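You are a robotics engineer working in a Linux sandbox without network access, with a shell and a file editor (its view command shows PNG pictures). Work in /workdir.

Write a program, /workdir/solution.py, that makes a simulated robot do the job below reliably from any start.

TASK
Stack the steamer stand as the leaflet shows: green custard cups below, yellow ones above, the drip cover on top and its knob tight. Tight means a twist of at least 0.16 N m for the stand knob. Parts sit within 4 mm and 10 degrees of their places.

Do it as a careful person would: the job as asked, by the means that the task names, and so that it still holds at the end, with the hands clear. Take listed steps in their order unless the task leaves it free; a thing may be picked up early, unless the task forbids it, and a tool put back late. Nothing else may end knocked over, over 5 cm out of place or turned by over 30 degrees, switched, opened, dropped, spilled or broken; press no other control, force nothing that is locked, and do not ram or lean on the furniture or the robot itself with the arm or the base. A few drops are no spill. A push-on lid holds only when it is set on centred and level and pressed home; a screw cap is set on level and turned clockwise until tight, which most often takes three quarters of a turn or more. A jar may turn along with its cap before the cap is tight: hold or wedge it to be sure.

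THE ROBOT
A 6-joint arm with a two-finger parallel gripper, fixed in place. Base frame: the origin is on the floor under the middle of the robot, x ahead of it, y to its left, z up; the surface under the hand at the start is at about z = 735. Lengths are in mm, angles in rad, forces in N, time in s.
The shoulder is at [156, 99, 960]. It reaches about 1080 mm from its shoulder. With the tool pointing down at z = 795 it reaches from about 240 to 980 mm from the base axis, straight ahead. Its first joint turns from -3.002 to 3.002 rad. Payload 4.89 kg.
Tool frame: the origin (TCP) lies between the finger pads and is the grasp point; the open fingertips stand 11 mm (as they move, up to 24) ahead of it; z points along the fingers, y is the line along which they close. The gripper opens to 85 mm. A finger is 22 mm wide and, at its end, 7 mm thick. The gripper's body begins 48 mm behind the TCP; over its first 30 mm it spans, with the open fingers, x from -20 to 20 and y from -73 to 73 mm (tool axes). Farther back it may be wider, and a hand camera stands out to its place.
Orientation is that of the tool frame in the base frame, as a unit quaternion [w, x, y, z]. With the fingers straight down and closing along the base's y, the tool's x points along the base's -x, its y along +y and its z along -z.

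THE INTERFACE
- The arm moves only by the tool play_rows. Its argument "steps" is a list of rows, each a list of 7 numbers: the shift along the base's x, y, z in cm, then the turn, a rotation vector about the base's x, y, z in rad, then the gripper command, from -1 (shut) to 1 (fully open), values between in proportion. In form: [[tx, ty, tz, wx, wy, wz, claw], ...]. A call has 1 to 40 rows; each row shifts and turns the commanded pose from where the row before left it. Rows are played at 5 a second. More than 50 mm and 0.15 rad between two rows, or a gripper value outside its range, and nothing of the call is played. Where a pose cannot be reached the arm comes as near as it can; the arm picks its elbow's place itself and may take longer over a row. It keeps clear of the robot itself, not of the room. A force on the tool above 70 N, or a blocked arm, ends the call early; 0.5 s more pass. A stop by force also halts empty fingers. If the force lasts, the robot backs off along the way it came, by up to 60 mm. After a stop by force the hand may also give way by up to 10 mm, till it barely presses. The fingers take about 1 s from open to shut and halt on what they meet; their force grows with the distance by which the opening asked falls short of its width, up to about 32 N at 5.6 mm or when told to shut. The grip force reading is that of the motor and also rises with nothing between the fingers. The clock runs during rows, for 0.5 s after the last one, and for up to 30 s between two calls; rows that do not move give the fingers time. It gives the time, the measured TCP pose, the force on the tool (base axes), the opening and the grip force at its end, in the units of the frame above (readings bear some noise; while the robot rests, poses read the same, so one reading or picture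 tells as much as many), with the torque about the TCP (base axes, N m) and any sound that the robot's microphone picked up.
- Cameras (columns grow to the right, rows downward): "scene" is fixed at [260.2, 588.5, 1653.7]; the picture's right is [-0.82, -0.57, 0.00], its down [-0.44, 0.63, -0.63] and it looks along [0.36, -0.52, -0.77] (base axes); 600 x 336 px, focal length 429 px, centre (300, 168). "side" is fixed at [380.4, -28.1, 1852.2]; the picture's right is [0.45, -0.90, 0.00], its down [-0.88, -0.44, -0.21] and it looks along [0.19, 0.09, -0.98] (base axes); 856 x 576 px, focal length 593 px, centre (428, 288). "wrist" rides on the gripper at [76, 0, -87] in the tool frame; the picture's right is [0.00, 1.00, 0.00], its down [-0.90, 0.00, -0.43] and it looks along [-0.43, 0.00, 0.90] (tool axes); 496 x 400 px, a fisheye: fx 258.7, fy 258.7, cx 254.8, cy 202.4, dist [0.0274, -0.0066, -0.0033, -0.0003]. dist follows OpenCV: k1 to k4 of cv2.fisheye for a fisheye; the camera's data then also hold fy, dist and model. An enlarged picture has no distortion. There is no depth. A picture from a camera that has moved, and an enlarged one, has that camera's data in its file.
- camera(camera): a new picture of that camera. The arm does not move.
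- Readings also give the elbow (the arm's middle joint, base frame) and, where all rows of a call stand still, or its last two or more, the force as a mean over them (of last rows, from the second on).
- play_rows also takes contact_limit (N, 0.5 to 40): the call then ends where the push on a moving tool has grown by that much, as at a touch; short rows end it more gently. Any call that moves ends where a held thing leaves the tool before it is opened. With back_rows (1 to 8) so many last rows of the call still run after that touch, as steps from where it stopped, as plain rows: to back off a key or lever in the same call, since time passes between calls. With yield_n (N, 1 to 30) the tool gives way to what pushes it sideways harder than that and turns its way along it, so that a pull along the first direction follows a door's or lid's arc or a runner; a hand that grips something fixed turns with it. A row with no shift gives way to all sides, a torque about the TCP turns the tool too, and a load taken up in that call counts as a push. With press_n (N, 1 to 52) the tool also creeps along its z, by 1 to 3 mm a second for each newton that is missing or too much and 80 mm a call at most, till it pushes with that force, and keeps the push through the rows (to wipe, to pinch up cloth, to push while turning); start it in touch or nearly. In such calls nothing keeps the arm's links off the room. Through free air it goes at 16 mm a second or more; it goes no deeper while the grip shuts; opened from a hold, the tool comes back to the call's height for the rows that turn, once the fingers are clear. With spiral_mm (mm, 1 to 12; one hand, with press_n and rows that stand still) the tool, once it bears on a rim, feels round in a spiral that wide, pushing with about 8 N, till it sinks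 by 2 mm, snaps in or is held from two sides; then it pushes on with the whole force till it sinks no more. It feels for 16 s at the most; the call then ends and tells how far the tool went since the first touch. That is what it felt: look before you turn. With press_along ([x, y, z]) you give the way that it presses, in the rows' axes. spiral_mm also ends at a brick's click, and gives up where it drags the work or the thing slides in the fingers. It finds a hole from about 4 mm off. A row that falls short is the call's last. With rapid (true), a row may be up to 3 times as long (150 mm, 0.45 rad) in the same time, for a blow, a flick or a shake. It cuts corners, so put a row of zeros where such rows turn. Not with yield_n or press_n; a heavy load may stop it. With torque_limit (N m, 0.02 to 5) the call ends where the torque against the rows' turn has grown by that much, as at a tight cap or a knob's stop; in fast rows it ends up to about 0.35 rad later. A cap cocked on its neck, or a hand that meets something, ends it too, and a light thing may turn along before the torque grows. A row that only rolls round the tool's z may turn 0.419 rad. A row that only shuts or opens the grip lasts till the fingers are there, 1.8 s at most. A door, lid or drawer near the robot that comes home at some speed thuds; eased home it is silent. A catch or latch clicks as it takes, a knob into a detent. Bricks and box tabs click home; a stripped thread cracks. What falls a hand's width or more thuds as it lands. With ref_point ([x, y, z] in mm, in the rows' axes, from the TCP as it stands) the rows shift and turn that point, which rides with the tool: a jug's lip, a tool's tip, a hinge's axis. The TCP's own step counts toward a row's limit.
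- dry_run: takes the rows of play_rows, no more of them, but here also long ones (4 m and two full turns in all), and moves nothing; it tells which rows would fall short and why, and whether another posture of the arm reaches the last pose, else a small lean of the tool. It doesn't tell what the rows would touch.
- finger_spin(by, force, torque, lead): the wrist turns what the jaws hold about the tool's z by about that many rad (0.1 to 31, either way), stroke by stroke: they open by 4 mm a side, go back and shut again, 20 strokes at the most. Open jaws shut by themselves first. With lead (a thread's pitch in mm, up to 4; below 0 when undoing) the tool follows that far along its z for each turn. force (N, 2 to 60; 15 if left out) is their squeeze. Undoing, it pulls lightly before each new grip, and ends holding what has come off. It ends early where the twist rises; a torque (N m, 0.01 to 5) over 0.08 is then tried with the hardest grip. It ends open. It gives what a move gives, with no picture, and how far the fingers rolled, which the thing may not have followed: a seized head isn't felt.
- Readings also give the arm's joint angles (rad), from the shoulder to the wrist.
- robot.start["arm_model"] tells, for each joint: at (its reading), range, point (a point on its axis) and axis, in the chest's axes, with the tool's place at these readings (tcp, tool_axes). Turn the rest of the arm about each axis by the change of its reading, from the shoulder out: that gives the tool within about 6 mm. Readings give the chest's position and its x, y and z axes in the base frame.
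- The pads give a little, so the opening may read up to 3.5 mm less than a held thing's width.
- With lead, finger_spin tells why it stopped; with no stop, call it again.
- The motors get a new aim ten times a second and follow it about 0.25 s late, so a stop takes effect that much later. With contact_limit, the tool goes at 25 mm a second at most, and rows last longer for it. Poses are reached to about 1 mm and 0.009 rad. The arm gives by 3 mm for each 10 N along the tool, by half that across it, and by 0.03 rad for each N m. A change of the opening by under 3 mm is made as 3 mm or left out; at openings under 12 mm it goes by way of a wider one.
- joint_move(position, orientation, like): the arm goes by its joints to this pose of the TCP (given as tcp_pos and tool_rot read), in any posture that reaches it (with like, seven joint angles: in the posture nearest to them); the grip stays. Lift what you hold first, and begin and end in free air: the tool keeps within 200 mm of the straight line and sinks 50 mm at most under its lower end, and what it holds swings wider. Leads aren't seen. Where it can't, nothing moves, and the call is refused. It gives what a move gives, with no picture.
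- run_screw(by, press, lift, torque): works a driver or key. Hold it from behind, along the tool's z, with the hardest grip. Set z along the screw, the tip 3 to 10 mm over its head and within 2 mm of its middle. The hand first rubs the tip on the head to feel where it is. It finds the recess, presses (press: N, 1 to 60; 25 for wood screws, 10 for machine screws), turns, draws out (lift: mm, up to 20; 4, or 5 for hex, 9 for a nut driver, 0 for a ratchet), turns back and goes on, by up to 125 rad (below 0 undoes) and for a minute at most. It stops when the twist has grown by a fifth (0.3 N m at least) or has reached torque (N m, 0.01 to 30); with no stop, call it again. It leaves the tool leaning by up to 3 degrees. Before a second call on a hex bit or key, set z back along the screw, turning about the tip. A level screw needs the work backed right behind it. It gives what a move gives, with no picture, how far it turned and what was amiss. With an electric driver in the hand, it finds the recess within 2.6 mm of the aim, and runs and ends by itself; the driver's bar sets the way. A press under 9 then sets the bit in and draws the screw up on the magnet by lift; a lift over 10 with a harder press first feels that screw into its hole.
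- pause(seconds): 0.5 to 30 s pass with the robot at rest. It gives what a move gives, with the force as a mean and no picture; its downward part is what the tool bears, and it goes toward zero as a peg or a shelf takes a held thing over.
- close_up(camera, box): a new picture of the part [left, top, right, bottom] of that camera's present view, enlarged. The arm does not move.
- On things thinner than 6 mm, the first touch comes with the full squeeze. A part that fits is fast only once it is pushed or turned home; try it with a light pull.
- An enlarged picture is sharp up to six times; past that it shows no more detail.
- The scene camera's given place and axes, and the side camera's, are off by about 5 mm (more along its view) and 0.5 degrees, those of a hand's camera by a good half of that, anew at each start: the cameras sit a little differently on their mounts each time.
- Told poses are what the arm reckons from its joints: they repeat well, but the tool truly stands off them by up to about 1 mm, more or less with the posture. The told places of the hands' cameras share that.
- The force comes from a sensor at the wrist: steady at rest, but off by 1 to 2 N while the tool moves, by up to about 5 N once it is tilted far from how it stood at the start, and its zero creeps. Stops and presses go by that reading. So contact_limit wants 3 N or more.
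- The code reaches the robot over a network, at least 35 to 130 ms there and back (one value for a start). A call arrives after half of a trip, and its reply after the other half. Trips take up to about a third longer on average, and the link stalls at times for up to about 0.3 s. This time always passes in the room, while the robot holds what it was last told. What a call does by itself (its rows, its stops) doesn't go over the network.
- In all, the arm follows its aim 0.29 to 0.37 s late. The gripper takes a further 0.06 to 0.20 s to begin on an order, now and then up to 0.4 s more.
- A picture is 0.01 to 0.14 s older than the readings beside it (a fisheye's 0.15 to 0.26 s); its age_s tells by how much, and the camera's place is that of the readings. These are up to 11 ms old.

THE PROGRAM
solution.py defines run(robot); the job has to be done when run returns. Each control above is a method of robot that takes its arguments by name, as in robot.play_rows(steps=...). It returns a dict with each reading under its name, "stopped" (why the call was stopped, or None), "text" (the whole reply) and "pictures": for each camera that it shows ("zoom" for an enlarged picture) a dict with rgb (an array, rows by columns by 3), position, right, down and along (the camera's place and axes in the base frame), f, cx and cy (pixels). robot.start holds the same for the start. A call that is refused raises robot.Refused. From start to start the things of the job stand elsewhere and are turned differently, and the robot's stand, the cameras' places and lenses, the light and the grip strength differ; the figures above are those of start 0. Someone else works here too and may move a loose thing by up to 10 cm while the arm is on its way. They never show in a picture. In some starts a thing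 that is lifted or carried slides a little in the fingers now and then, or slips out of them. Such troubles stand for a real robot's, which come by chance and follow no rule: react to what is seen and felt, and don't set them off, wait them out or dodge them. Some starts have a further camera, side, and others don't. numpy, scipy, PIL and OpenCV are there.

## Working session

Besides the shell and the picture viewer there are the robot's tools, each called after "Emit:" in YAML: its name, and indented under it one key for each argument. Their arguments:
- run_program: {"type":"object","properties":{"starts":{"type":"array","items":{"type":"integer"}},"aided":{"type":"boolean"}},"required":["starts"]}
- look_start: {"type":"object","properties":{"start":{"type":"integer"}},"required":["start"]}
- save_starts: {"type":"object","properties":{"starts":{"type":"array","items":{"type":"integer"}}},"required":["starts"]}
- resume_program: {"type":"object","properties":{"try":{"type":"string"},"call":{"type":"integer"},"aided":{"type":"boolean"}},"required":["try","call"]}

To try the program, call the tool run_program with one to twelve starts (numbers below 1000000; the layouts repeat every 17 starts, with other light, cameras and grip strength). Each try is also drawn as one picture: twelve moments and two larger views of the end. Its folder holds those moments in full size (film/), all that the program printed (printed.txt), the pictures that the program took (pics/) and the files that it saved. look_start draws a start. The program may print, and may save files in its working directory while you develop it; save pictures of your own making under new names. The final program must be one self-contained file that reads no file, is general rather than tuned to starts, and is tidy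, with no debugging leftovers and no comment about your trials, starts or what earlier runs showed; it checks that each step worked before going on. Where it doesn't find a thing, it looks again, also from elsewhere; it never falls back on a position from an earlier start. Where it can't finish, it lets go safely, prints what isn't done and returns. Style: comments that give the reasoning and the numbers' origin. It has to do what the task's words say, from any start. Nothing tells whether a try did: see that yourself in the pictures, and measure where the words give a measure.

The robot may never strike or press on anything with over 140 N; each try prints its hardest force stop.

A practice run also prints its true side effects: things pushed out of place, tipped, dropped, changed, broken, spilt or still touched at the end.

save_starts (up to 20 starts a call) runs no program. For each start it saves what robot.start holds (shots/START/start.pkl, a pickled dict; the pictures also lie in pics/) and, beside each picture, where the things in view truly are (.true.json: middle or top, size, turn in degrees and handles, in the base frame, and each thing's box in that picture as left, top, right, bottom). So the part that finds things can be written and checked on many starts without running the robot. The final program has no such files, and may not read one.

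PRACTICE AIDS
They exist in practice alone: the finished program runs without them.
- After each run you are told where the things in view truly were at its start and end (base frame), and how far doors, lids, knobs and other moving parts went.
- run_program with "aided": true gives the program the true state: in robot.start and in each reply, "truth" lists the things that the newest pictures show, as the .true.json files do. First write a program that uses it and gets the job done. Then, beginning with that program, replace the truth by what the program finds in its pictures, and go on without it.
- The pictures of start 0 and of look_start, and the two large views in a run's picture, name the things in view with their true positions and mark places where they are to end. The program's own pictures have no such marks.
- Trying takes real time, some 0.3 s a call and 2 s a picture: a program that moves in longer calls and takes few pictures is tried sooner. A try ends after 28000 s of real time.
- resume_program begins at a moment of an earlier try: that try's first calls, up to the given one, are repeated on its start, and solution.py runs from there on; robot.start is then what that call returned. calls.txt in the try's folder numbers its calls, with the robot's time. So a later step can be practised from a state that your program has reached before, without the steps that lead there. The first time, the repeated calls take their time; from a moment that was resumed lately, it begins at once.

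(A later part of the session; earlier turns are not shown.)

Emit:
run_program:
  starts: [9,10,12,13,14,16,2,5]
  aided: true

```text
start 9: the program ran to its end; ended at 1644 s after 723 calls; force stops 0; side effects: none; picture: runs/016_start9/film.png
truly, at the start (base frame, mm): steamer stand foot middle [556.0, 570.0, 810.0], turned -48.0 degrees; short spacer middle [615.0, 359.0, 745.0], turned -10.0 degrees; cup tier middle [313.0, 618.0, 744.0], turned -45.0 degrees; green custard cup middle [338.0, 793.0, 750.0], turned -96.0 degrees; green custard cup middle [269.0, 406.0, 750.0], turned -179.0 degrees; green custard cup middle [578.0, 293.0, 750.0], turned -5.0 degrees; green custard cup middle [728.0, 279.0, 750.0], turned 119.0 degrees; long spacer middle [721.0, 174.0, 750.0], turned 30.0 degrees; cup tier middle [463.0, 725.0, 744.0], turned -45.0 degrees; yellow custard cup middle [237.0, 774.0, 750.0], turned -43.0 degrees; yellow custard cup middle [389.0, 885.0, 750.0], turned -179.0 degrees; yellow custard cup middle [413.0, 480.0, 750.0], turned 54.0 degrees; yellow custard cup middle [645.0, 207.0, 750.0], turned 173.0 degrees; short spacer middle [387.0, 396.0, 745.0], turned 158.0 degrees; drip cover middle [718.0, 475.0, 750.0], turned -48.0 degrees; stand knob middle [466.0, 335.0, 749.0], turned -173.0 degrees
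truly, at the end (base frame, mm): steamer stand foot middle [556.0, 570.0, 810.0], turned -48.0 degrees; short spacer middle [556.0, 570.0, 759.0], turned -16.0 degrees; cup tier middle [556.0, 570.0, 778.0], turned -48.0 degrees; green custard cup middle [558.0, 619.0, 773.0], turned -104.0 degrees; green custard cup middle [554.0, 520.0, 773.0], turned 42.0 degrees; green custard cup middle [606.0, 568.0, 773.0], turned 129.0 degrees; green custard cup middle [506.0, 572.0, 773.0], turned 94.0 degrees; long spacer middle [556.0, 571.0, 802.0], turned 64.0 degrees; cup tier middle [171.0, 803.0, 762.0], turned -44.0 degrees; yellow custard cup middle [238.0, 774.0, 750.0], turned -43.0 degrees; yellow custard cup middle [389.0, 885.0, 750.0], turned -179.0 degrees; yellow custard cup middle [413.0, 480.0, 750.0], turned 54.0 degrees; yellow custard cup middle [645.0, 207.0, 750.0], turned 173.0 degrees; short spacer middle [387.0, 396.0, 745.0], turned 158.0 degrees; drip cover middle [718.0, 475.0, 750.0], turned -48.0 degrees; stand knob middle [466.0, 335.0, 749.0], turned -173.0 degrees
Gave up, as no cup tier is in sight. Not done: setting the cup tier, setting the yellow cup, setting the yellow cup, setting the yellow cup, setting the yellow cup, setting the short spacer, setting the drip cover, setting the knob, tightening the knob.

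start 10: the program ran to its end; ended at 1380 s after 706 calls; force stops 0; side effects: none; picture: runs/016_start10/film.png
truly, at the start (base frame, mm): steamer stand foot middle [586.0, 432.0, 810.0], turned -45.0 degrees; short spacer middle [901.0, 327.0, 745.0], turned -159.0 degrees; cup tier middle [302.0, 369.0, 744.0], turned 72.0 degrees; green custard cup middle [354.0, 580.0, 750.0], turned -26.0 degrees; green custard cup middle [300.0, 773.0, 750.0], turned 78.0 degrees; green custard cup middle [908.0, 146.0, 750.0], turned 46.0 degrees; green custard cup middle [581.0, 133.0, 750.0], turned -63.0 degrees; long spacer middle [438.0, 268.0, 750.0], turned 27.0 degrees; cup tier middle [556.0, 660.0, 744.0], turned 55.0 degrees; yellow custard cup middle [463.0, 537.0, 750.0], turned -60.0 degrees; yellow custard cup middle [229.0, 520.0, 750.0], turned -114.0 degrees; yellow custard cup middle [582.0, 255.0, 750.0], turned 101.0 degrees; yellow custard cup middle [965.0, 358.0, 750.0], turned -101.0 degrees; short spacer middle [830.0, 156.0, 745.0], turned 94.0 degrees; drip cover middle [783.0, 378.0, 750.0], turned -47.0 degrees; stand knob middle [774.0, 180.0, 749.0], turned -60.0 degrees
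truly, at the end (base frame, mm): steamer stand foot middle [586.0, 432.0, 810.0], turned -45.0 degrees; short spacer middle [586.0, 432.0, 845.0], turned -180.0 degrees; cup tier middle [586.0, 432.0, 826.0], turned 45.0 degrees; green custard cup middle [636.0, 433.0, 773.0], turned 96.0 degrees; green custard cup middle [586.0, 482.0, 773.0], turned -161.0 degrees; green custard cup middle [586.0, 381.0, 773.0], turned 118.0 degrees; green custard cup middle [536.0, 433.0, 773.0], turned -74.0 degrees; long spacer middle [586.0, 432.0, 802.0], turned -13.0 degrees; cup tier middle [586.0, 432.0, 778.0], turned 45.0 degrees; yellow custard cup middle [636.0, 432.0, 821.0], turned 111.0 degrees; yellow custard cup middle [587.0, 482.0, 821.0], turned 86.0 degrees; yellow custard cup middle [536.0, 432.0, 821.0], turned 77.0 degrees; yellow custard cup middle [586.0, 382.0, 821.0], turned -43.0 degrees; short spacer middle [586.0, 432.0, 759.0], turned 109.0 degrees; drip cover middle [586.0, 432.0, 859.0], turned -31.0 degrees; stand knob middle [586.0, 432.0, 889.0], turned -84.0 degrees
The stand is stacked and its knob is tight.

start 12: the program ran to its end; ended at 622 s after 323 calls; force stops 0; side effects: none; picture: runs/016_start12/film.png
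truly, at the start (base frame, mm): steamer stand foot middle [700.0, 458.0, 810.0], turned 35.0 degrees; short spacer middle [711.0, 610.0, 745.0], turned 73.0 degrees; cup tier middle [358.0, 386.0, 744.0], turned -138.0 degrees; green custard cup middle [268.0, 520.0, 750.0], turned -156.0 degrees; green custard cup middle [339.0, 711.0, 750.0], turned 38.0 degrees; green custard cup middle [492.0, 339.0, 750.0], turned -46.0 degrees; green custard cup middle [561.0, 216.0, 750.0], turned 124.0 degrees; long spacer middle [929.0, 175.0, 750.0], turned 33.0 degrees; cup tier middle [520.0, 640.0, 744.0], turned -52.0 degrees; yellow custard cup middle [403.0, 528.0, 750.0], turned -134.0 degrees; yellow custard cup middle [469.0, 501.0, 750.0], turned -139.0 degrees; yellow custard cup middle [597.0, 374.0, 750.0], turned -150.0 degrees; yellow custard cup middle [873.0, 69.0, 750.0], turned 172.0 degrees; short spacer middle [729.0, 176.0, 745.0], turned 94.0 degrees; drip cover middle [991.0, 322.0, 750.0], turned -171.0 degrees; stand knob middle [616.0, 270.0, 749.0], turned 109.0 degrees
truly, at the end (base frame, mm): steamer stand foot middle [700.0, 458.0, 810.0], turned 35.0 degrees; short spacer middle [700.0, 458.0, 759.0], turned 170.0 degrees; cup tier middle [358.0, 386.0, 744.0], turned -138.0 degrees; green custard cup middle [439.0, 466.0, 758.0], turned -175.0 degrees; green custard cup middle [709.0, 509.0, 771.0], turned -131.0 degrees; green custard cup middle [651.0, 468.0, 773.0], turned -13.0 degrees; green custard cup middle [750.0, 450.0, 773.0], turned -88.0 degrees; long spacer middle [929.0, 175.0, 750.0], turned 33.0 degrees; cup tier middle [700.0, 458.0, 778.0], turned -55.0 degrees; yellow custard cup middle [404.0, 526.0, 750.0],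 turned -133.0 degrees; yellow custard cup middle [470.0, 501.0, 750.0], turned -138.0 degrees; yellow custard cup middle [603.0, 377.0, 750.0], turned 171.0 degrees; yellow custard cup middle [873.0, 69.0, 750.0], turned 172.0 degrees; short spacer middle [729.0, 176.0, 745.0], turned 94.0 degrees; drip cover middle [991.0, 322.0, 750.0], turned -171.0 degrees; stand knob middle [642.0, 226.0, 749.0], turned -91.0 degrees
Gave up, as the hand can't get at the green cup. Not done: setting the green cup, setting the long spacer, setting the cup tier, setting the yellow cup, setting the yellow cup, setting the yellow cup, setting the yellow cup, setting the short spacer, setting the drip cover, setting the knob, tightening the knob.

start 13: the program ran to its end; ended at 1466 s after 776 calls; force stops 0; side effects: none; picture: runs/016_start13/film.png
truly, at the start (base frame, mm): steamer stand foot middle [440.0, -405.0, 810.0], turned 106.0 degrees; short spacer middle [659.0, -724.0, 745.0], turned 141.0 degrees; cup tier middle [500.0, -207.0, 744.0], turned -93.0 degrees; green custard cup middle [743.0, -127.0, 750.0], turned -155.0 degrees; green custard cup middle [819.0, 34.0, 750.0], turned -9.0 degrees; green custard cup middle [556.0, -771.0, 750.0], turned 133.0 degrees; green custard cup middle [500.0, -575.0, 750.0], turned 108.0 degrees; long spacer middle [620.0, -373.0, 750.0], turned 130.0 degrees; cup tier middle [765.0, -299.0, 744.0], turned 96.0 degrees; yellow custard cup middle [652.0, 45.0, 750.0], turned 171.0 degrees; yellow custard cup middle [516.0, -51.0, 750.0], turned 7.0 degrees; yellow custard cup middle [799.0, -562.0, 750.0], turned 6.0 degrees; yellow custard cup middle [751.0, -471.0, 750.0], turned 76.0 degrees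; short spacer middle [349.0, -720.0, 745.0], turned 106.0 degrees; drip cover middle [666.0, -602.0, 750.0], turned 86.0 degrees; stand knob middle [532.0, -683.0, 749.0], turned -93.0 degrees
truly, at the end (base frame, mm): steamer stand foot middle [440.0, -405.0, 810.0], turned 105.0 degrees; short spacer middle [441.0, -406.0, 845.0], turned 150.0 degrees; cup tier middle [440.0, -405.0, 778.0], turned -74.0 degrees; green custard cup middle [465.0, -361.0, 773.0], turned -38.0 degrees; green custard cup middle [415.0, -449.0, 773.0], turned 51.0 degrees; green custard cup middle [397.0, -380.0, 773.0], turned 158.0 degrees; green custard cup middle [484.0, -430.0, 773.0], turned -49.0 degrees; long spacer middle [440.0, -404.0, 802.0], turned -109.0 degrees; cup tier middle [440.0, -405.0, 826.0], turned 105.0 degrees; yellow custard cup middle [415.0, -448.0, 821.0], turned -130.0 degrees; yellow custard cup middle [465.0, -362.0, 821.0], turned 71.0 degrees; yellow custard cup middle [397.0, -380.0, 821.0], turned -55.0 degrees; yellow custard cup middle [483.0, -430.0, 821.0], turned -105.0 degrees; short spacer middle [441.0, -405.0, 759.0], turned 116.0 degrees; drip cover middle [441.0, -405.0, 859.0], turned 82.0 degrees; stand knob middle [440.0, -405.0, 889.0], turned 69.0 degrees
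The stand is stacked and its knob is tight.

start 14: the program ran to its end; ended at 1332 s after 677 calls; force stops 0; side effects: none; picture: runs/016_start14/film.png
truly, at the start (base frame, mm): steamer stand foot middle [489.0, 364.0, 810.0], turned -133.0 degrees; short spacer middle [524.0, 77.0, 745.0], turned 136.0 degrees; cup tier middle [368.0, 490.0, 744.0], turned -46.0 degrees; green custard cup middle [250.0, 641.0, 750.0], turned -48.0 degrees; green custard cup middle [373.0, 248.0, 750.0], turned -91.0 degrees; green custard cup middle [880.0, 188.0, 750.0], turned -133.0 degrees; green custard cup middle [416.0, 167.0, 750.0], turned 95.0 degrees; long spacer middle [610.0, 511.0, 750.0], turned -149.0 degrees; cup tier middle [470.0, 651.0, 744.0], turned -50.0 degrees; yellow custard cup middle [183.0, 576.0, 750.0], turned 25.0 degrees; yellow custard cup middle [433.0, 853.0, 750.0], turned 127.0 degrees; yellow custard cup middle [541.0, 198.0, 750.0], turned 173.0 degrees; yellow custard cup middle [653.0, 234.0, 750.0], turned 101.0 degrees; short spacer middle [575.0, 464.0, 745.0], turned 135.0 degrees; drip cover middle [715.0, 395.0, 750.0], turned -52.0 degrees; stand knob middle [776.0, 154.0, 749.0], turned -40.0 degrees
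truly, at the end (base frame, mm): steamer stand foot middle [489.0, 364.0, 810.0], turned -133.0 degrees; short spacer middle [490.0, 365.0, 845.0], turned -144.0 degrees; cup tier middle [489.0, 364.0, 778.0], turned -43.0 degrees; green custard cup middle [487.0, 414.0, 773.0], turned 152.0 degrees; green custard cup middle [539.0, 366.0, 773.0], turned 62.0 degrees; green custard cup middle [491.0, 314.0, 773.0], turned 179.0 degrees; green custard cup middle [439.0, 363.0, 773.0], turned 81.0 degrees; long spacer middle [490.0, 364.0, 802.0], turned -148.0 degrees; cup tier middle [489.0, 364.0, 826.0], turned -44.0 degrees; yellow custard cup middle [487.0, 414.0, 821.0], turned -140.0 degrees; yellow custard cup middle [491.0, 314.0, 821.0], turned 87.0 degrees; yellow custard cup middle [538.0, 366.0, 821.0], turned -25.0 degrees; yellow custard cup middle [439.0, 362.0, 821.0], turned 82.0 degrees; short spacer middle [489.0, 364.0, 759.0], turned 127.0 degrees; drip cover middle [489.0, 365.0, 859.0], turned -45.0 degrees; stand knob middle [489.0, 364.0, 889.0], turned -53.0 degrees
The stand is stacked and its knob is tight.

start 16: the program ran to its end; ended at 1814 s after 964 calls; force stops 0; side effects: none; picture: runs/016_start16/film.png
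truly, at the start (base frame, mm): steamer stand foot middle [230.0, 554.0, 810.0], turned -42.0 degrees; short spacer middle [595.0, 608.0, 745.0], turned -29.0 degrees; cup tier middle [289.0, 333.0, 744.0], turned 32.0 degrees; green custard cup middle [387.0, 895.0, 750.0], turned 43.0 degrees; green custard cup middle [67.0, 738.0, 750.0], turned -101.0 degrees; green custard cup middle [411.0, 227.0, 750.0], turned -77.0 degrees; green custard cup middle [480.0, 307.0, 750.0], turned -122.0 degrees; long spacer middle [541.0, 616.0, 750.0], turned 34.0 degrees; cup tier middle [378.0, 660.0, 744.0], turned -37.0 degrees; yellow custard cup middle [243.0, 806.0, 750.0], turned 79.0 degrees; yellow custard cup middle [157.0, 705.0, 750.0], turned 138.0 degrees; yellow custard cup middle [609.0, 211.0, 750.0], turned 105.0 degrees; yellow custard cup middle [403.0, 487.0, 750.0], turned -127.0 degrees; short spacer middle [719.0, 323.0, 745.0], turned -54.0 degrees; drip cover middle [646.0, 480.0, 750.0], turned -45.0 degrees; stand knob middle [489.0, 61.0, 749.0], turned -150.0 degrees
truly, at the end (base frame, mm): steamer stand foot middle [230.0, 554.0, 810.0], turned -43.0 degrees; short spacer middle [230.0, 554.0, 759.0], turned 4.0 degrees; cup tier middle [230.0, 554.0, 826.0], turned 43.0 degrees; green custard cup middle [231.0, 505.0, 773.0], turned 48.0 degrees; green custard cup middle [230.0, 605.0, 773.0], turned 81.0 degrees; green custard cup middle [280.0, 555.0, 773.0], turned 80.0 degrees; green custard cup middle [179.0, 554.0, 773.0], turned -171.0 degrees; long spacer middle [229.0, 555.0, 802.0], turned -6.0 degrees; cup tier middle [229.0, 554.0, 778.0], turned -45.0 degrees; yellow custard cup middle [229.0, 504.0, 821.0], turned 88.0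 degrees; yellow custard cup middle [231.0, 603.0, 821.0], turned -37.0 degrees; yellow custard cup middle [180.0, 555.0, 821.0], turned -156.0 degrees; yellow custard cup middle [279.0, 552.0, 821.0], turned -2.0 degrees; short spacer middle [230.0, 554.0, 845.0], turned -64.0 degrees; drip cover middle [230.0, 554.0, 859.0], turned -22.0 degrees; stand knob middle [230.0, 554.0, 889.0], turned -36.0 degrees
The stand is stacked and its knob is tight.

start 2: the program ran to its end; ended at 1088 s after 555 calls; force stops 0; side effects: none; picture: runs/016_start2/film.png
truly, at the start (base frame, mm): steamer stand foot middle [481.0, 2.0, 810.0], turned 104.0 degrees; short spacer middle [617.0, -404.0, 745.0], turned -36.0 degrees; cup tier middle [441.0, 193.0, 744.0], turned 93.0 degrees; green custard cup middle [516.0, 398.0, 750.0], turned -30.0 degrees; green custard cup middle [778.0, 456.0, 750.0], turned -100.0 degrees; green custard cup middle [399.0, -152.0, 750.0], turned 76.0 degrees; green custard cup middle [588.0, -291.0, 750.0], turned -6.0 degrees; long spacer middle [823.0, 19.0, 750.0], turned -33.0 degrees; cup tier middle [726.0, 165.0, 744.0], turned -98.0 degrees; yellow custard cup middle [631.0, 424.0, 750.0], turned -144.0 degrees; yellow custard cup middle [433.0, 328.0, 750.0], turned 157.0 degrees; yellow custard cup middle [814.0, -271.0, 750.0], turned -23.0 degrees; yellow custard cup middle [709.0, -275.0, 750.0], turned 96.0 degrees; short spacer middle [669.0, 40.0, 745.0], turned 148.0 degrees; drip cover middle [758.0, -109.0, 750.0], turned -86.0 degrees; stand knob middle [513.0, -214.0, 749.0], turned -91.0 degrees
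truly, at the end (base frame, mm): steamer stand foot middle [481.0, 2.0, 810.0], turned 104.0 degrees; cup tier middle [481.0, 2.0, 778.0], turned 104.0 degrees; green custard cup middle [506.0, 45.0, 773.0], turned 4.0 degrees; green custard cup middle [455.0, -40.0, 773.0], turned 160.0 degrees; green custard cup middle [524.0, -24.0, 773.0], turned -166.0 degrees; green custard cup middle [438.0, 28.0, 773.0], turned -7.0 degrees; long spacer middle [481.0, 2.0, 802.0], turned -38.0 degrees; cup tier middle [481.0, 2.0, 826.0], turned -76.0 degrees; yellow custard cup middle [507.0, 45.0, 821.0], turned 57.0 degrees; yellow custard cup middle [524.0, -24.0, 821.0], turned -101.0 degrees; yellow custard cup middle [455.0, -40.0, 821.0], turned 54.0 degrees; yellow custard cup middle [438.0, 29.0, 821.0], turned -100.0 degrees; short spacer middle [482.0, 2.0, 759.0], turned 144.0 degrees; drip cover middle [481.0, 3.0, 859.0], turned -78.0 degrees; stand knob middle [481.0, 2.0, 889.0], turned 54.0 degrees
The stand is stacked and its knob is tight.

start 5: the program ran to its end; ended at 1071 s after 570 calls; force stops 0; side effects: none; picture: runs/016_start5/film.png
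truly, at the start (base frame, mm): steamer stand foot middle [558.0, 554.0, 810.0], turned -46.0 degrees; short spacer middle [485.0, 412.0, 745.0], turned -77.0 degrees; cup tier middle [374.0, 618.0, 744.0], turned -47.0 degrees; green custard cup middle [352.0, 960.0, 750.0], turned -159.0 degrees; green custard cup middle [179.0, 472.0, 750.0], turned 119.0 degrees; green custard cup middle [603.0, 158.0, 750.0], turned 140.0 degrees; green custard cup middle [521.0, 354.0, 750.0], turned -135.0 degrees; long spacer middle [423.0, 476.0, 750.0], turned 131.0 degrees; cup tier middle [501.0, 763.0, 744.0], turned -47.0 degrees; yellow custard cup middle [211.0, 760.0, 750.0], turned 130.0 degrees; yellow custard cup middle [342.0, 823.0, 750.0], turned 65.0 degrees; yellow custard cup middle [692.0, 285.0, 750.0], turned -5.0 degrees; yellow custard cup middle [764.0, 210.0, 750.0], turned 20.0 degrees; short spacer middle [644.0, 444.0, 745.0], turned 22.0 degrees; drip cover middle [762.0, 495.0, 750.0], turned -43.0 degrees; stand knob middle [587.0, 391.0, 749.0], turned -169.0 degrees
truly, at the end (base frame, mm): steamer stand foot middle [558.0, 554.0, 810.0], turned -46.0 degrees; short spacer middle [558.0, 555.0, 845.0], turned -72.0 degrees; cup tier middle [558.0, 554.0, 778.0], turned -46.0 degrees; green custard cup middle [557.0, 504.0, 773.0], turned -147.0 degrees; green custard cup middle [559.0, 604.0, 773.0], turned -73.0 degrees; green custard cup middle [509.0, 556.0, 773.0], turned 124.0 degrees; green custard cup middle [609.0, 554.0, 773.0], turned 40.0 degrees; long spacer middle [559.0, 555.0, 802.0], turned 41.0 degrees; cup tier middle [558.0, 555.0, 826.0], turned -46.0 degrees; yellow custard cup middle [557.0, 505.0, 821.0], turned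 72.0 degrees; yellow custard cup middle [559.0, 604.0, 821.0], turned 27.0 degrees; yellow custard cup middle [607.0, 554.0, 821.0], turned 150.0 degrees; yellow custard cup middle [508.0, 556.0, 821.0], turned 2.0 degrees; short spacer middle [558.0, 555.0, 759.0], turned 37.0 degrees; drip cover middle [558.0, 554.0, 859.0], turned -33.0 degrees; stand knob middle [558.0, 554.0, 889.0], turned -51.0 degrees
The stand is stacked and its knob is tight.
```

```bash
cd /workdir && for s in 9 12; do echo == $s; grep -n -E '^!!|FALLEN|heard' runs/016_start$s/log.txt | cut -c1-210 | tail -16; done; echo; grep -n -A14 '^> draw_tight' runs/016_start5/log.txt | cut -c1-200 | tail -22
```

```text
== 9
208:!! DROPPED cup tier lean 0.0 onto yellow cup
209:!! TROUBLE in fetch drop
291:!! TROUBLE in pick_up the green cup isn't between the fingers
331:!! DROPPED green cup lean -0.8 way
332:!! TROUBLE in fetch drop
479:!! DROPPED green cup lean 0.4 way
480:!! TROUBLE in fetch drop
508:    fit FALLEN green cup q=1.00 n=73 [425.6, 792.2, 749.3] yaw 1.1 tilt 180.0 d_tool [-1.0, 0.7, -29.5] [-166.4, 68.6, 0.3] TRUE green custar [426.0, 793.0, 750.0] yaw 112.0 tilt 180 z [735.0, 765.0]
606:!! TROUBLE in pick_up a move fell short (stopped in row 7: the held thing left the tool; the commanded pose is now the measured one)
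634:    fit FALLEN green cup q=1.00 n=74 [337.1, 352.8, 749.4] yaw -2.0 tilt 180.0 d_tool [-1.3, 0.5, -29.6] [-131.3, 123.1, -0.2] TRUE green custar [337.0, 353.0, 750.0] yaw -73.0 tilt 180 z [735.0, 765.0]
909:!! TROUBLE in find no cup tier is in sight
1069:!! TROUBLE in find no cup tier is in sight
1229:!! TROUBLE in find no cup tier is in sight
1389:!! TROUBLE in find no cup tier is in sight
1549:!! TROUBLE in find no cup tier is in sight
1709:!! TROUBLE in find no cup tier is in sight
== 12
599:!! DROPPED green cup lean 0.1 way
600:!! TROUBLE in fetch drop
628:    fit FALLEN green cup q=0.86 n=120 [440.0, 466.0, 757.1] yaw -59.0 tilt 70.4 d_tool [-3.9, 13.2, -17.3] [-74.0, 2.1, 55.6] TRUE green custar [439.0, 466.0, 758.0] yaw -175.0 tilt 69 z [721.0, 794.0]
630:!! TROUBLE in plan_grasp the hand can't get at the green cup
709:    fit FALLEN green cup q=0.85 n=120 [440.0, 466.1, 756.7] yaw -60.1 tilt 70.5 d_tool [-3.9, 13.2, -17.0] [-74.1, 4.2, 58.7] TRUE green custar [439.0, 466.0, 758.0] yaw -175.0 tilt 69 z [721.0, 794.0]
711:!! TROUBLE in plan_grasp the hand can't get at the green cup
737:    fit FALLEN green cup q=0.86 n=120 [440.0, 466.1, 756.7] yaw -60.4 tilt 69.9 d_tool [-4.6, 12.8, -16.9] [-73.7, 3.7, 58.3] TRUE green custar [439.0, 466.0, 758.0] yaw -175.0 tilt 69 z [721.0, 794.0]
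739:!! TROUBLE in plan_grasp the hand can't get at the green cup
765:    fit FALLEN green cup q=0.84 n=118 [440.0, 466.5, 756.3] yaw -55.6 tilt 70.1 d_tool [-5.0, 13.2, -16.5] [-72.5, -4.8, 46.8] TRUE green custar [439.0, 466.0, 758.0] yaw -175.0 tilt 69 z [721.0, 794.0]
767:!! TROUBLE in plan_grasp the hand can't get at the green cup
793:    fit FALLEN green cup q=0.86 n=119 [440.1, 466.1, 756.7] yaw -58.0 tilt 70.5 d_tool [-4.5, 13.3, -17.0] [-73.7, 0.2, 53.3] TRUE green custar [439.0, 466.0, 758.0] yaw -175.0 tilt 69 z [721.0, 794.0]
795:!! TROUBLE in plan_grasp the hand can't get at the green cup
821:    fit FALLEN green cup q=0.86 n=119 [440.0, 466.2, 756.4] yaw -54.2 tilt 70.1 d_tool [-4.7, 13.1, -16.5] [-71.5, -7.2, 43.7] TRUE green custar [439.0, 466.0, 758.0] yaw -175.0 tilt 69 z [721.0, 794.0]
823:!! TROUBLE in plan_grasp the hand can't get at the green cup
849:    fit FALLEN green cup q=0.86 n=120 [440.1, 466.2, 756.3] yaw -55.3 tilt 70.1 d_tool [-4.3, 12.6, -16.5] [-72.2, -5.4, 46.1] TRUE green custar [439.0, 466.0, 758.0] yaw -175.0 tilt 69 z [721.0, 794.0]
851:!! TROUBLE in plan_grasp the hand can't get at the green cup

1298:> draw_tight 0.0
1299-  #564 play_rows 4 {'press_n': 10} t=1059 [557.7, 554.5, 910.6] F [-0.8, -1.9, 10.3] M [0.03, 0.01, 0.28] op 32.0 27.7 j6 -2.588 (8s) 
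1300-  #565 play_rows 4 {'press_n': 10} t=1060 [557.6, 554.5, 910.5] F [-0.9, -1.6, 9.6] M [0.02, 0.01, 0.3] op 32.0 27.1 j6 -2.513 (8s) 
1301-> let_go
1302-  #566 play_rows 2  t=1062 [557.6, 554.5, 910.5] F [0.2, -0.6, -0.5] M [0.1, 0.03, 0.02] op 46.0 0.0 j6 -2.513 (6s) 
1303-  #567 play_rows 4  t=1063 [556.9, 554.3, 935.8] F [0.0, -1.0, 0.0] M [0.13, 0.01, 0.02] op 46.0 0.1 j6 -2.505 (1s) 
1304-> sits knob
1305-> locate_stand
1306-  #568 close_up {'camera': 'wrist', 'box': [125, 49, 379, 303]}
1307-    fit fit_deck drip cover q=1.00 n=102 [557.7, 554.0, 844.5] yaw 44.3 tilt 0.2 d_tool [-0.1, -0.1, 0.2] [-0.1, -0.0, 0.0] TRUE drip cover [558.0, 554.0, 859.0] yaw -33.0 tilt 0 z [844.0, 874.0]
1308-  #569 close_up {'camera': 'wrist', 'box': [206, 180, 292, 266]}
1309-    fit sits knob q=0.82 n=103 [558.5, 554.1, 874.8] yaw 44.3 tilt 0.0 d_tool [1.0, 0.4, -0.9] [0.0, 0.0, -0.0] TRUE stand knob [558.0, 554.0, 889.0] yaw -51.0 tilt 0 z [874.0, 903.0]
1310-> withdraw
1311-  #570 play_rows 33  t=1071 [393.7, 371.8, 1075.3] F [0.4, -0.9, 0.1] M [0.12, 0.07, 0.02] op 46.0 0.1 j6 -0.201 (5s) 
1312-    = travel [500.0, 0.84, 1074.91, 0.2, 0.0]
```

```bash
cd /workdir && ls runs/016_start9/film runs/016_start12/film | head -40; cat dev/mos.py
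```

```text
runs/016_start12/film:
00_0s.png
01_30s.png
02_69s.png
03_94s.png
04_124s.png
05_155s.png
06_204s.png
07_260s.png
08_321s.png
09_408s.png
10_510s.png
11_622s.png

runs/016_start9/film:
00_0s.png
01_68s.png
02_109s.png
03_174s.png
04_254s.png
05_395s.png
06_544s.png
07_799s.png
08_940s.png
09_1166s.png
10_1368s.png
11_1644s.png
import sys,cv2,numpy as np
out=sys.argv[1]; nc=int(sys.argv[2]); sc=float(sys.argv[3]); fs=sys.argv[4:]
ims=[]
W,H=int(496*sc),int(400*sc)
for f in fs:
    im=cv2.imread(f); k=min(W/im.shape[1],H/im.shape[0]); im=cv2.resize(im,None,fx=k,fy=k,interpolation=cv2.INTER_AREA)
    b=np.zeros((H,W,3),np.uint8); b[:min(H,im.shape[0]),:min(W,im.shape[1])]=im[:H,:W]
    cv2.putText(b,f.split('/')[-1][:-4],(3,14),0,0.5,(255,255,0),1); ims.append(b)
while len(ims)%nc: ims.append(ims[0]*0)
cv2.imwrite(out,np.vstack([np.hstack(ims[i:i+nc]) for i in range(0,len(ims),nc)]))
```

```bash
cd /workdir && ls runs/016_start12/f*.jpg | tail -2; ls runs/016_start9/pics | tail -3; python3 dev/mos.py v/m.png 2 1.2 $(ls runs/016_start12/f*.jpg | tail -1) runs/016_start12/film/11_622s.png runs/016_start9/film/11_1644s.png runs/016_start9/film/04_254s.png
```

```text
runs/016_start12/f315.jpg
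runs/016_start12/f322.jpg
782_wrist.png
784_wrist.json
784_wrist.png
```

View /workdir/v/m.png

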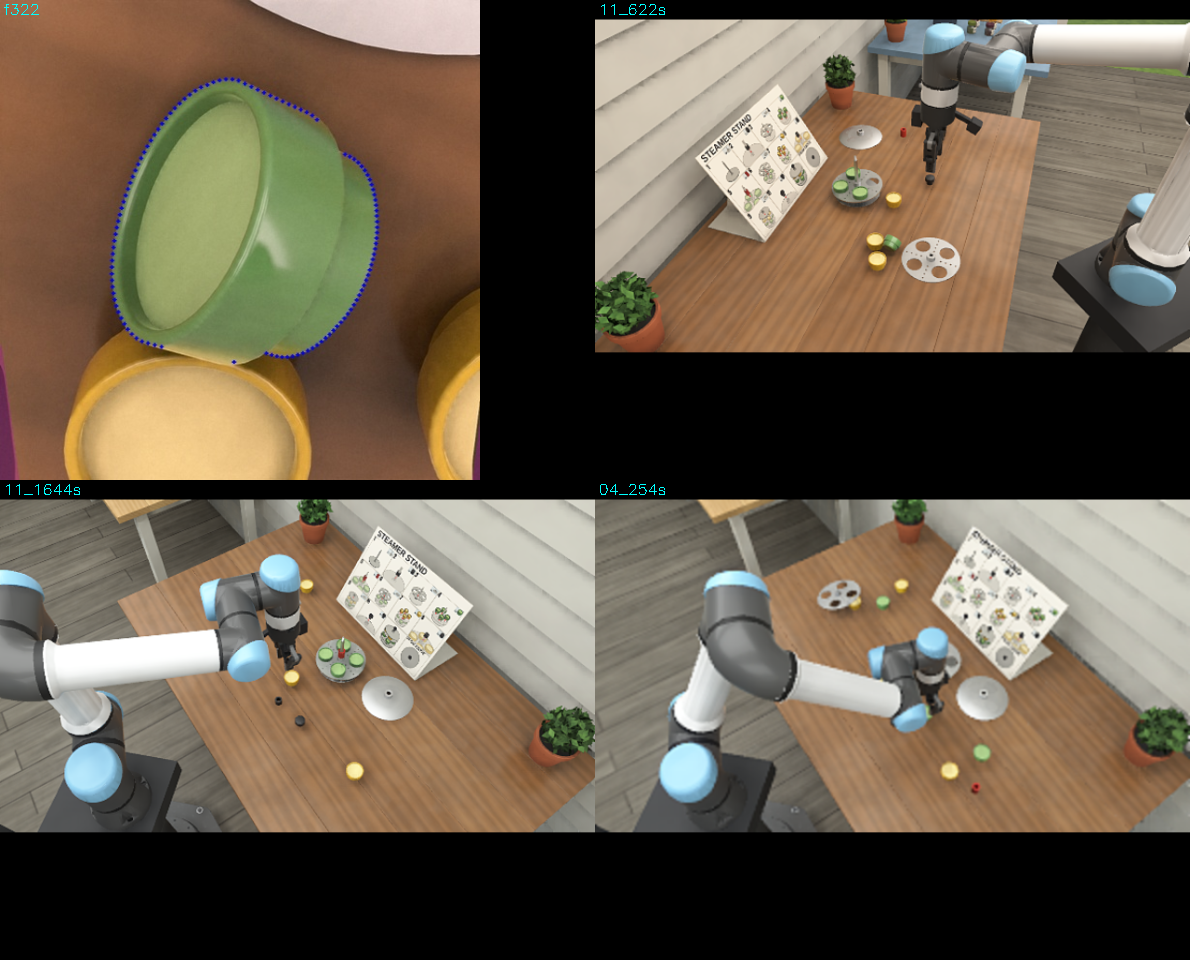

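```bash
cd /workdir; cat dev/wide.py; cat dev/ed.py; sed -n 208,250p runs/016_start9/log.txt | cut -c1-230 | grep -v play_rows; grep -n -E "camera|travel" runs/016_start9/log.txt | sed -n '/^7[4-9][0-9]:/,/^91[0-9]:/p' | cut -c1-90 | head -60
```

```text
import sys,pickle
exec(open('src/a_parts.py').read()+open('src/b_vision.py').read())
ims=[]
for a in sys.argv[1:]:
    d,n=a.split(':'); P=pickle.load(open('runs/%s/p%03d.pkl'%(d,int(n)),'rb')); told=camera_pose(P['pic'])
    v=View(P['pic'],told@P['mount'],P['gains'],told@inverse(P['told'])); v.hide_hand(P['opening'])
    found,(xs,ys,plan)=find_parts(v,735.)
    print(a,[(p.kind.name,np.round(p.xy).tolist(),round(p.slant,2)) for p in found])
    m=np.zeros(v.rgb.shape,np.uint8)
    for k,c in dict(wood=(60,100,150),steel=(200,200,200),black=(200,0,200),red=(0,0,255),green=(0,255,0),yellow=(0,255,255)).items(): m[v.colours()[k]]=c
    m[v.hidden>0]//=2
    ims.append(np.hstack([v.rgb[...,::-1].astype(np.uint8),m]))
cv2.imwrite('v/m.png',np.vstack(ims))
def sub(path, old, new):
    path='/workdir/'+path; s=open(path).read(); assert s.count(old)==1,(path,old,s.count(old)); open(path,'w').write(s.replace(old,new))
def between(path, start, end, new):
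    path='/workdir/'+path; s=open(path).read(); assert s.count(start)==1,(path,start,s.count(start)); i=s.index(start); j=s.index(end,i); open(path,'w').write(s[:i]+new+s[j:])
A,B,C,D,E,T='src/a_parts.py','src/b_vision.py','src/c_arm.py','src/d_world.py','src/e_job.py','dev/tail.py'
!! DROPPED cup tier lean 0.0 onto yellow cup
!! TROUBLE in fetch drop
Beginning the step anew, as drop.
> let_go
> view_of [151.5, 808.2]
    = travel [783.36, 1.46, 940.3, 0.2, 0.0]
  #92 camera {'camera': 'wrist'}
    = take_in 13: *ct(310,616) dc(717,473) gc(265,407) gc(729,275) gc(574,291) *gc(341,792) k(465,337) ls(718,173) ss(389,399) *yc(391,887) yc(646,204) yc(409,483) yc(235,779)
== STEP 1 call 92 real 178
> step cup tier 34.0
> fetch cup tier
> pick_up cup tier
> find cup tier
> view_of [310.3, 616.2]
    = travel [635.12, 1.18, 940.3, 0.2, 0.0]
  #94 camera {'camera': 'wrist'}
    = take_in 13: *ct(314,617) dc(717,473) gc(265,407) gc(729,275) gc(574,291) gc(341,792) k(465,337) ls(718,173) *ss(384,396) yc(391,887) yc(646,204) yc(235,779) *yc(415,477)
> plan_grasp cup tier 
    = plan_grasp ([667.19, 1.18, 763.82, 0.2, 0.0], 'later', 0.0)
    = travel [667.19, 1.18, 818.82, 0.2, 0.0]
> measure cup tier 
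  #97 close_up {'camera': 'wrist', 'box': [117, 43, 385, 311]}
    fit fit_standing cup tier q=0.96 n=294 [313.1, 617.7, 734.9] yaw 44.7 tilt 0.0 d_tool [-0.4, 0.7, -0.1] [0.0, -0.0, -0.1] TRUE cup tier [313.0, 618.0, 744.0] yaw -45.0 tilt 0 z [735.0, 753.0]
> still_there cup tier 
  #100 close_up {'camera': 'wrist', 'box': [82, 33, 418, 369]}
    fit still_there cup tier q=0.96 n=232 [313.7, 617.3, 734.2] yaw 44.7 tilt 0.0 d_tool [0.1, -0.7, 0.6] [-0.0, -0.0, 0.0] TRUE cup tier [313.0, 618.0, 744.0] yaw -45.0 tilt 0 z [735.0, 753.0]
> check_hold
  #103 close_up {'camera': 'wrist', 'box': [82, 32, 418, 368]}
    fit check_hold cup tier q=0.89 n=208 [312.6, 617.2, 788.9] yaw 44.7 tilt 0.5 d_tool [-0.1, -0.1, -0.2] [-0.0, -0.0, 0.4] TRUE cup tier [313.0, 617.0, 798.0] yaw -45.0 tilt 1 z [788.0, 808.0]
> thread 34.0
> hover_over_post 34.0 0.9
> glance_at_stand
    = travel [692.6, 1.08, 933.92, 0.99, -0.01]
740:  #303 close_up {'camera': 'wrist', 'box': [159, 61, 341, 243]}
743:  #304 close_up {'camera': 'wrist', 'box': [191, 189, 307, 305]}
752:  #309 close_up {'camera': 'wrist', 'box': [160, 63, 342, 245]}
754:  #310 close_up {'camera': 'wrist', 'box': [208, 127, 292, 211]}
763:    = travel [500.0, 0.38, 1074.8, 0.2, 0.0]
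764:  #312 camera {'camera': 'wrist'}
767:    = travel [500.0, 0.98, 1074.8, 0.2, 0.0]
768:  #314 camera {'camera': 'wrist'}
771:    = travel [500.0, 1.58, 1074.8, 0.2, 0.0]
772:  #316 camera {'camera': 'wrist'}
775:    = travel [700.0, 1.7, 1074.8, 0.2, 0.3]
776:  #318 camera {'camera': 'wrist'}
779:    = travel [700.0, 1.22, 1074.8, 0.2, 0.3]
780:  #320 camera {'camera': 'wrist'}
783:    = travel [700.0, 0.74, 1074.8, 0.2, 0.3]
784:  #322 camera {'camera': 'wrist'}
787:    = travel [700.0, 0.26, 1074.8, 0.2, 0.3]
788:  #324 camera {'camera': 'wrist'}
792:    = travel [836.1, 0.95, 940.3, -2.28, 0.0]
793:  #326 camera {'camera': 'wrist'}
797:    = travel [678.69, 0.96, 940.3, -0.65, 0.0]
798:  #328 camera {'camera': 'wrist'}
802:    = travel [678.69, 0.74, 940.3, 1.05, 0.0]
803:  #330 camera {'camera': 'wrist'}
807:    = travel [836.1, 0.76, 940.3, 2.6, 0.0]
808:  #332 camera {'camera': 'wrist'}
812:    = travel [530.0, 0.68, 1074.8, 0.2, 0.0]
813:  #334 camera {'camera': 'wrist'}
816:    = travel [530.0, 1.28, 1074.8, 0.2, 0.0]
817:  #336 camera {'camera': 'wrist'}
820:    = travel [530.0, 1.88, 1074.8, 0.2, 0.0]
821:  #338 camera {'camera': 'wrist'}
824:    = travel [730.0, 2.0, 1074.8, 0.2, 0.3]
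825:  #340 camera {'camera': 'wrist'}
828:    = travel [730.0, 1.52, 1074.8, 0.2, 0.3]
829:  #342 camera {'camera': 'wrist'}
832:    = travel [730.0, 1.04, 1074.8, 0.2, 0.3]
833:  #344 camera {'camera': 'wrist'}
836:    = travel [730.0, 0.56, 1074.8, 0.2, 0.3]
837:  #346 camera {'camera': 'wrist'}
841:    = travel [811.57, 0.98, 940.3, -2.0, 0.0]
842:  #348 camera {'camera': 'wrist'}
846:    = travel [657.96, 0.93, 940.3, -0.31, 0.0]
847:  #350 camera {'camera': 'wrist'}
851:    = travel [706.6, 0.72, 940.3, 1.37, 0.0]
852:  #352 camera {'camera': 'wrist'}
856:    = travel [853.89, 0.79, 940.3, 2.65, 0.0]
857:  #354 camera {'camera': 'wrist'}
862:    = travel [470.0, 0.08, 1074.8, 0.2, 0.0]
863:  #357 camera {'camera': 'wrist'}
866:    = travel [470.0, 0.68, 1074.8, 0.2, 0.0]
867:  #359 camera {'camera': 'wrist'}
870:    = travel [470.0, 1.28, 1074.8, 0.2, 0.0]
871:  #361 camera {'camera': 'wrist'}
874:    = travel [670.0, 1.4, 1074.8, 0.2, 0.3]
875:  #363 camera {'camera': 'wrist'}
878:    = travel [670.0, 0.92, 1074.8, 0.2, 0.3]
879:  #365 camera {'camera': 'wrist'}
882:    = travel [670.0, 0.44, 1074.8, 0.2, 0.3]
883:  #367 camera {'camera': 'wrist'}
```

```bash
cd /workdir && python3 dev/wide.py 016_start9:92 016_start9:318 016_start9:342
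```

```text
016_start9:92 [('cup tier', [311.0, 617.0], np.float64(0.67)), ('green cup', [341.0, 792.0], np.float64(0.81)), ('yellow cup', [392.0, 883.0], np.float64(1.14))]
016_start9:318 []
016_start9:342 [('yellow cup', [389.0, 883.0], np.float64(1.02))]
```

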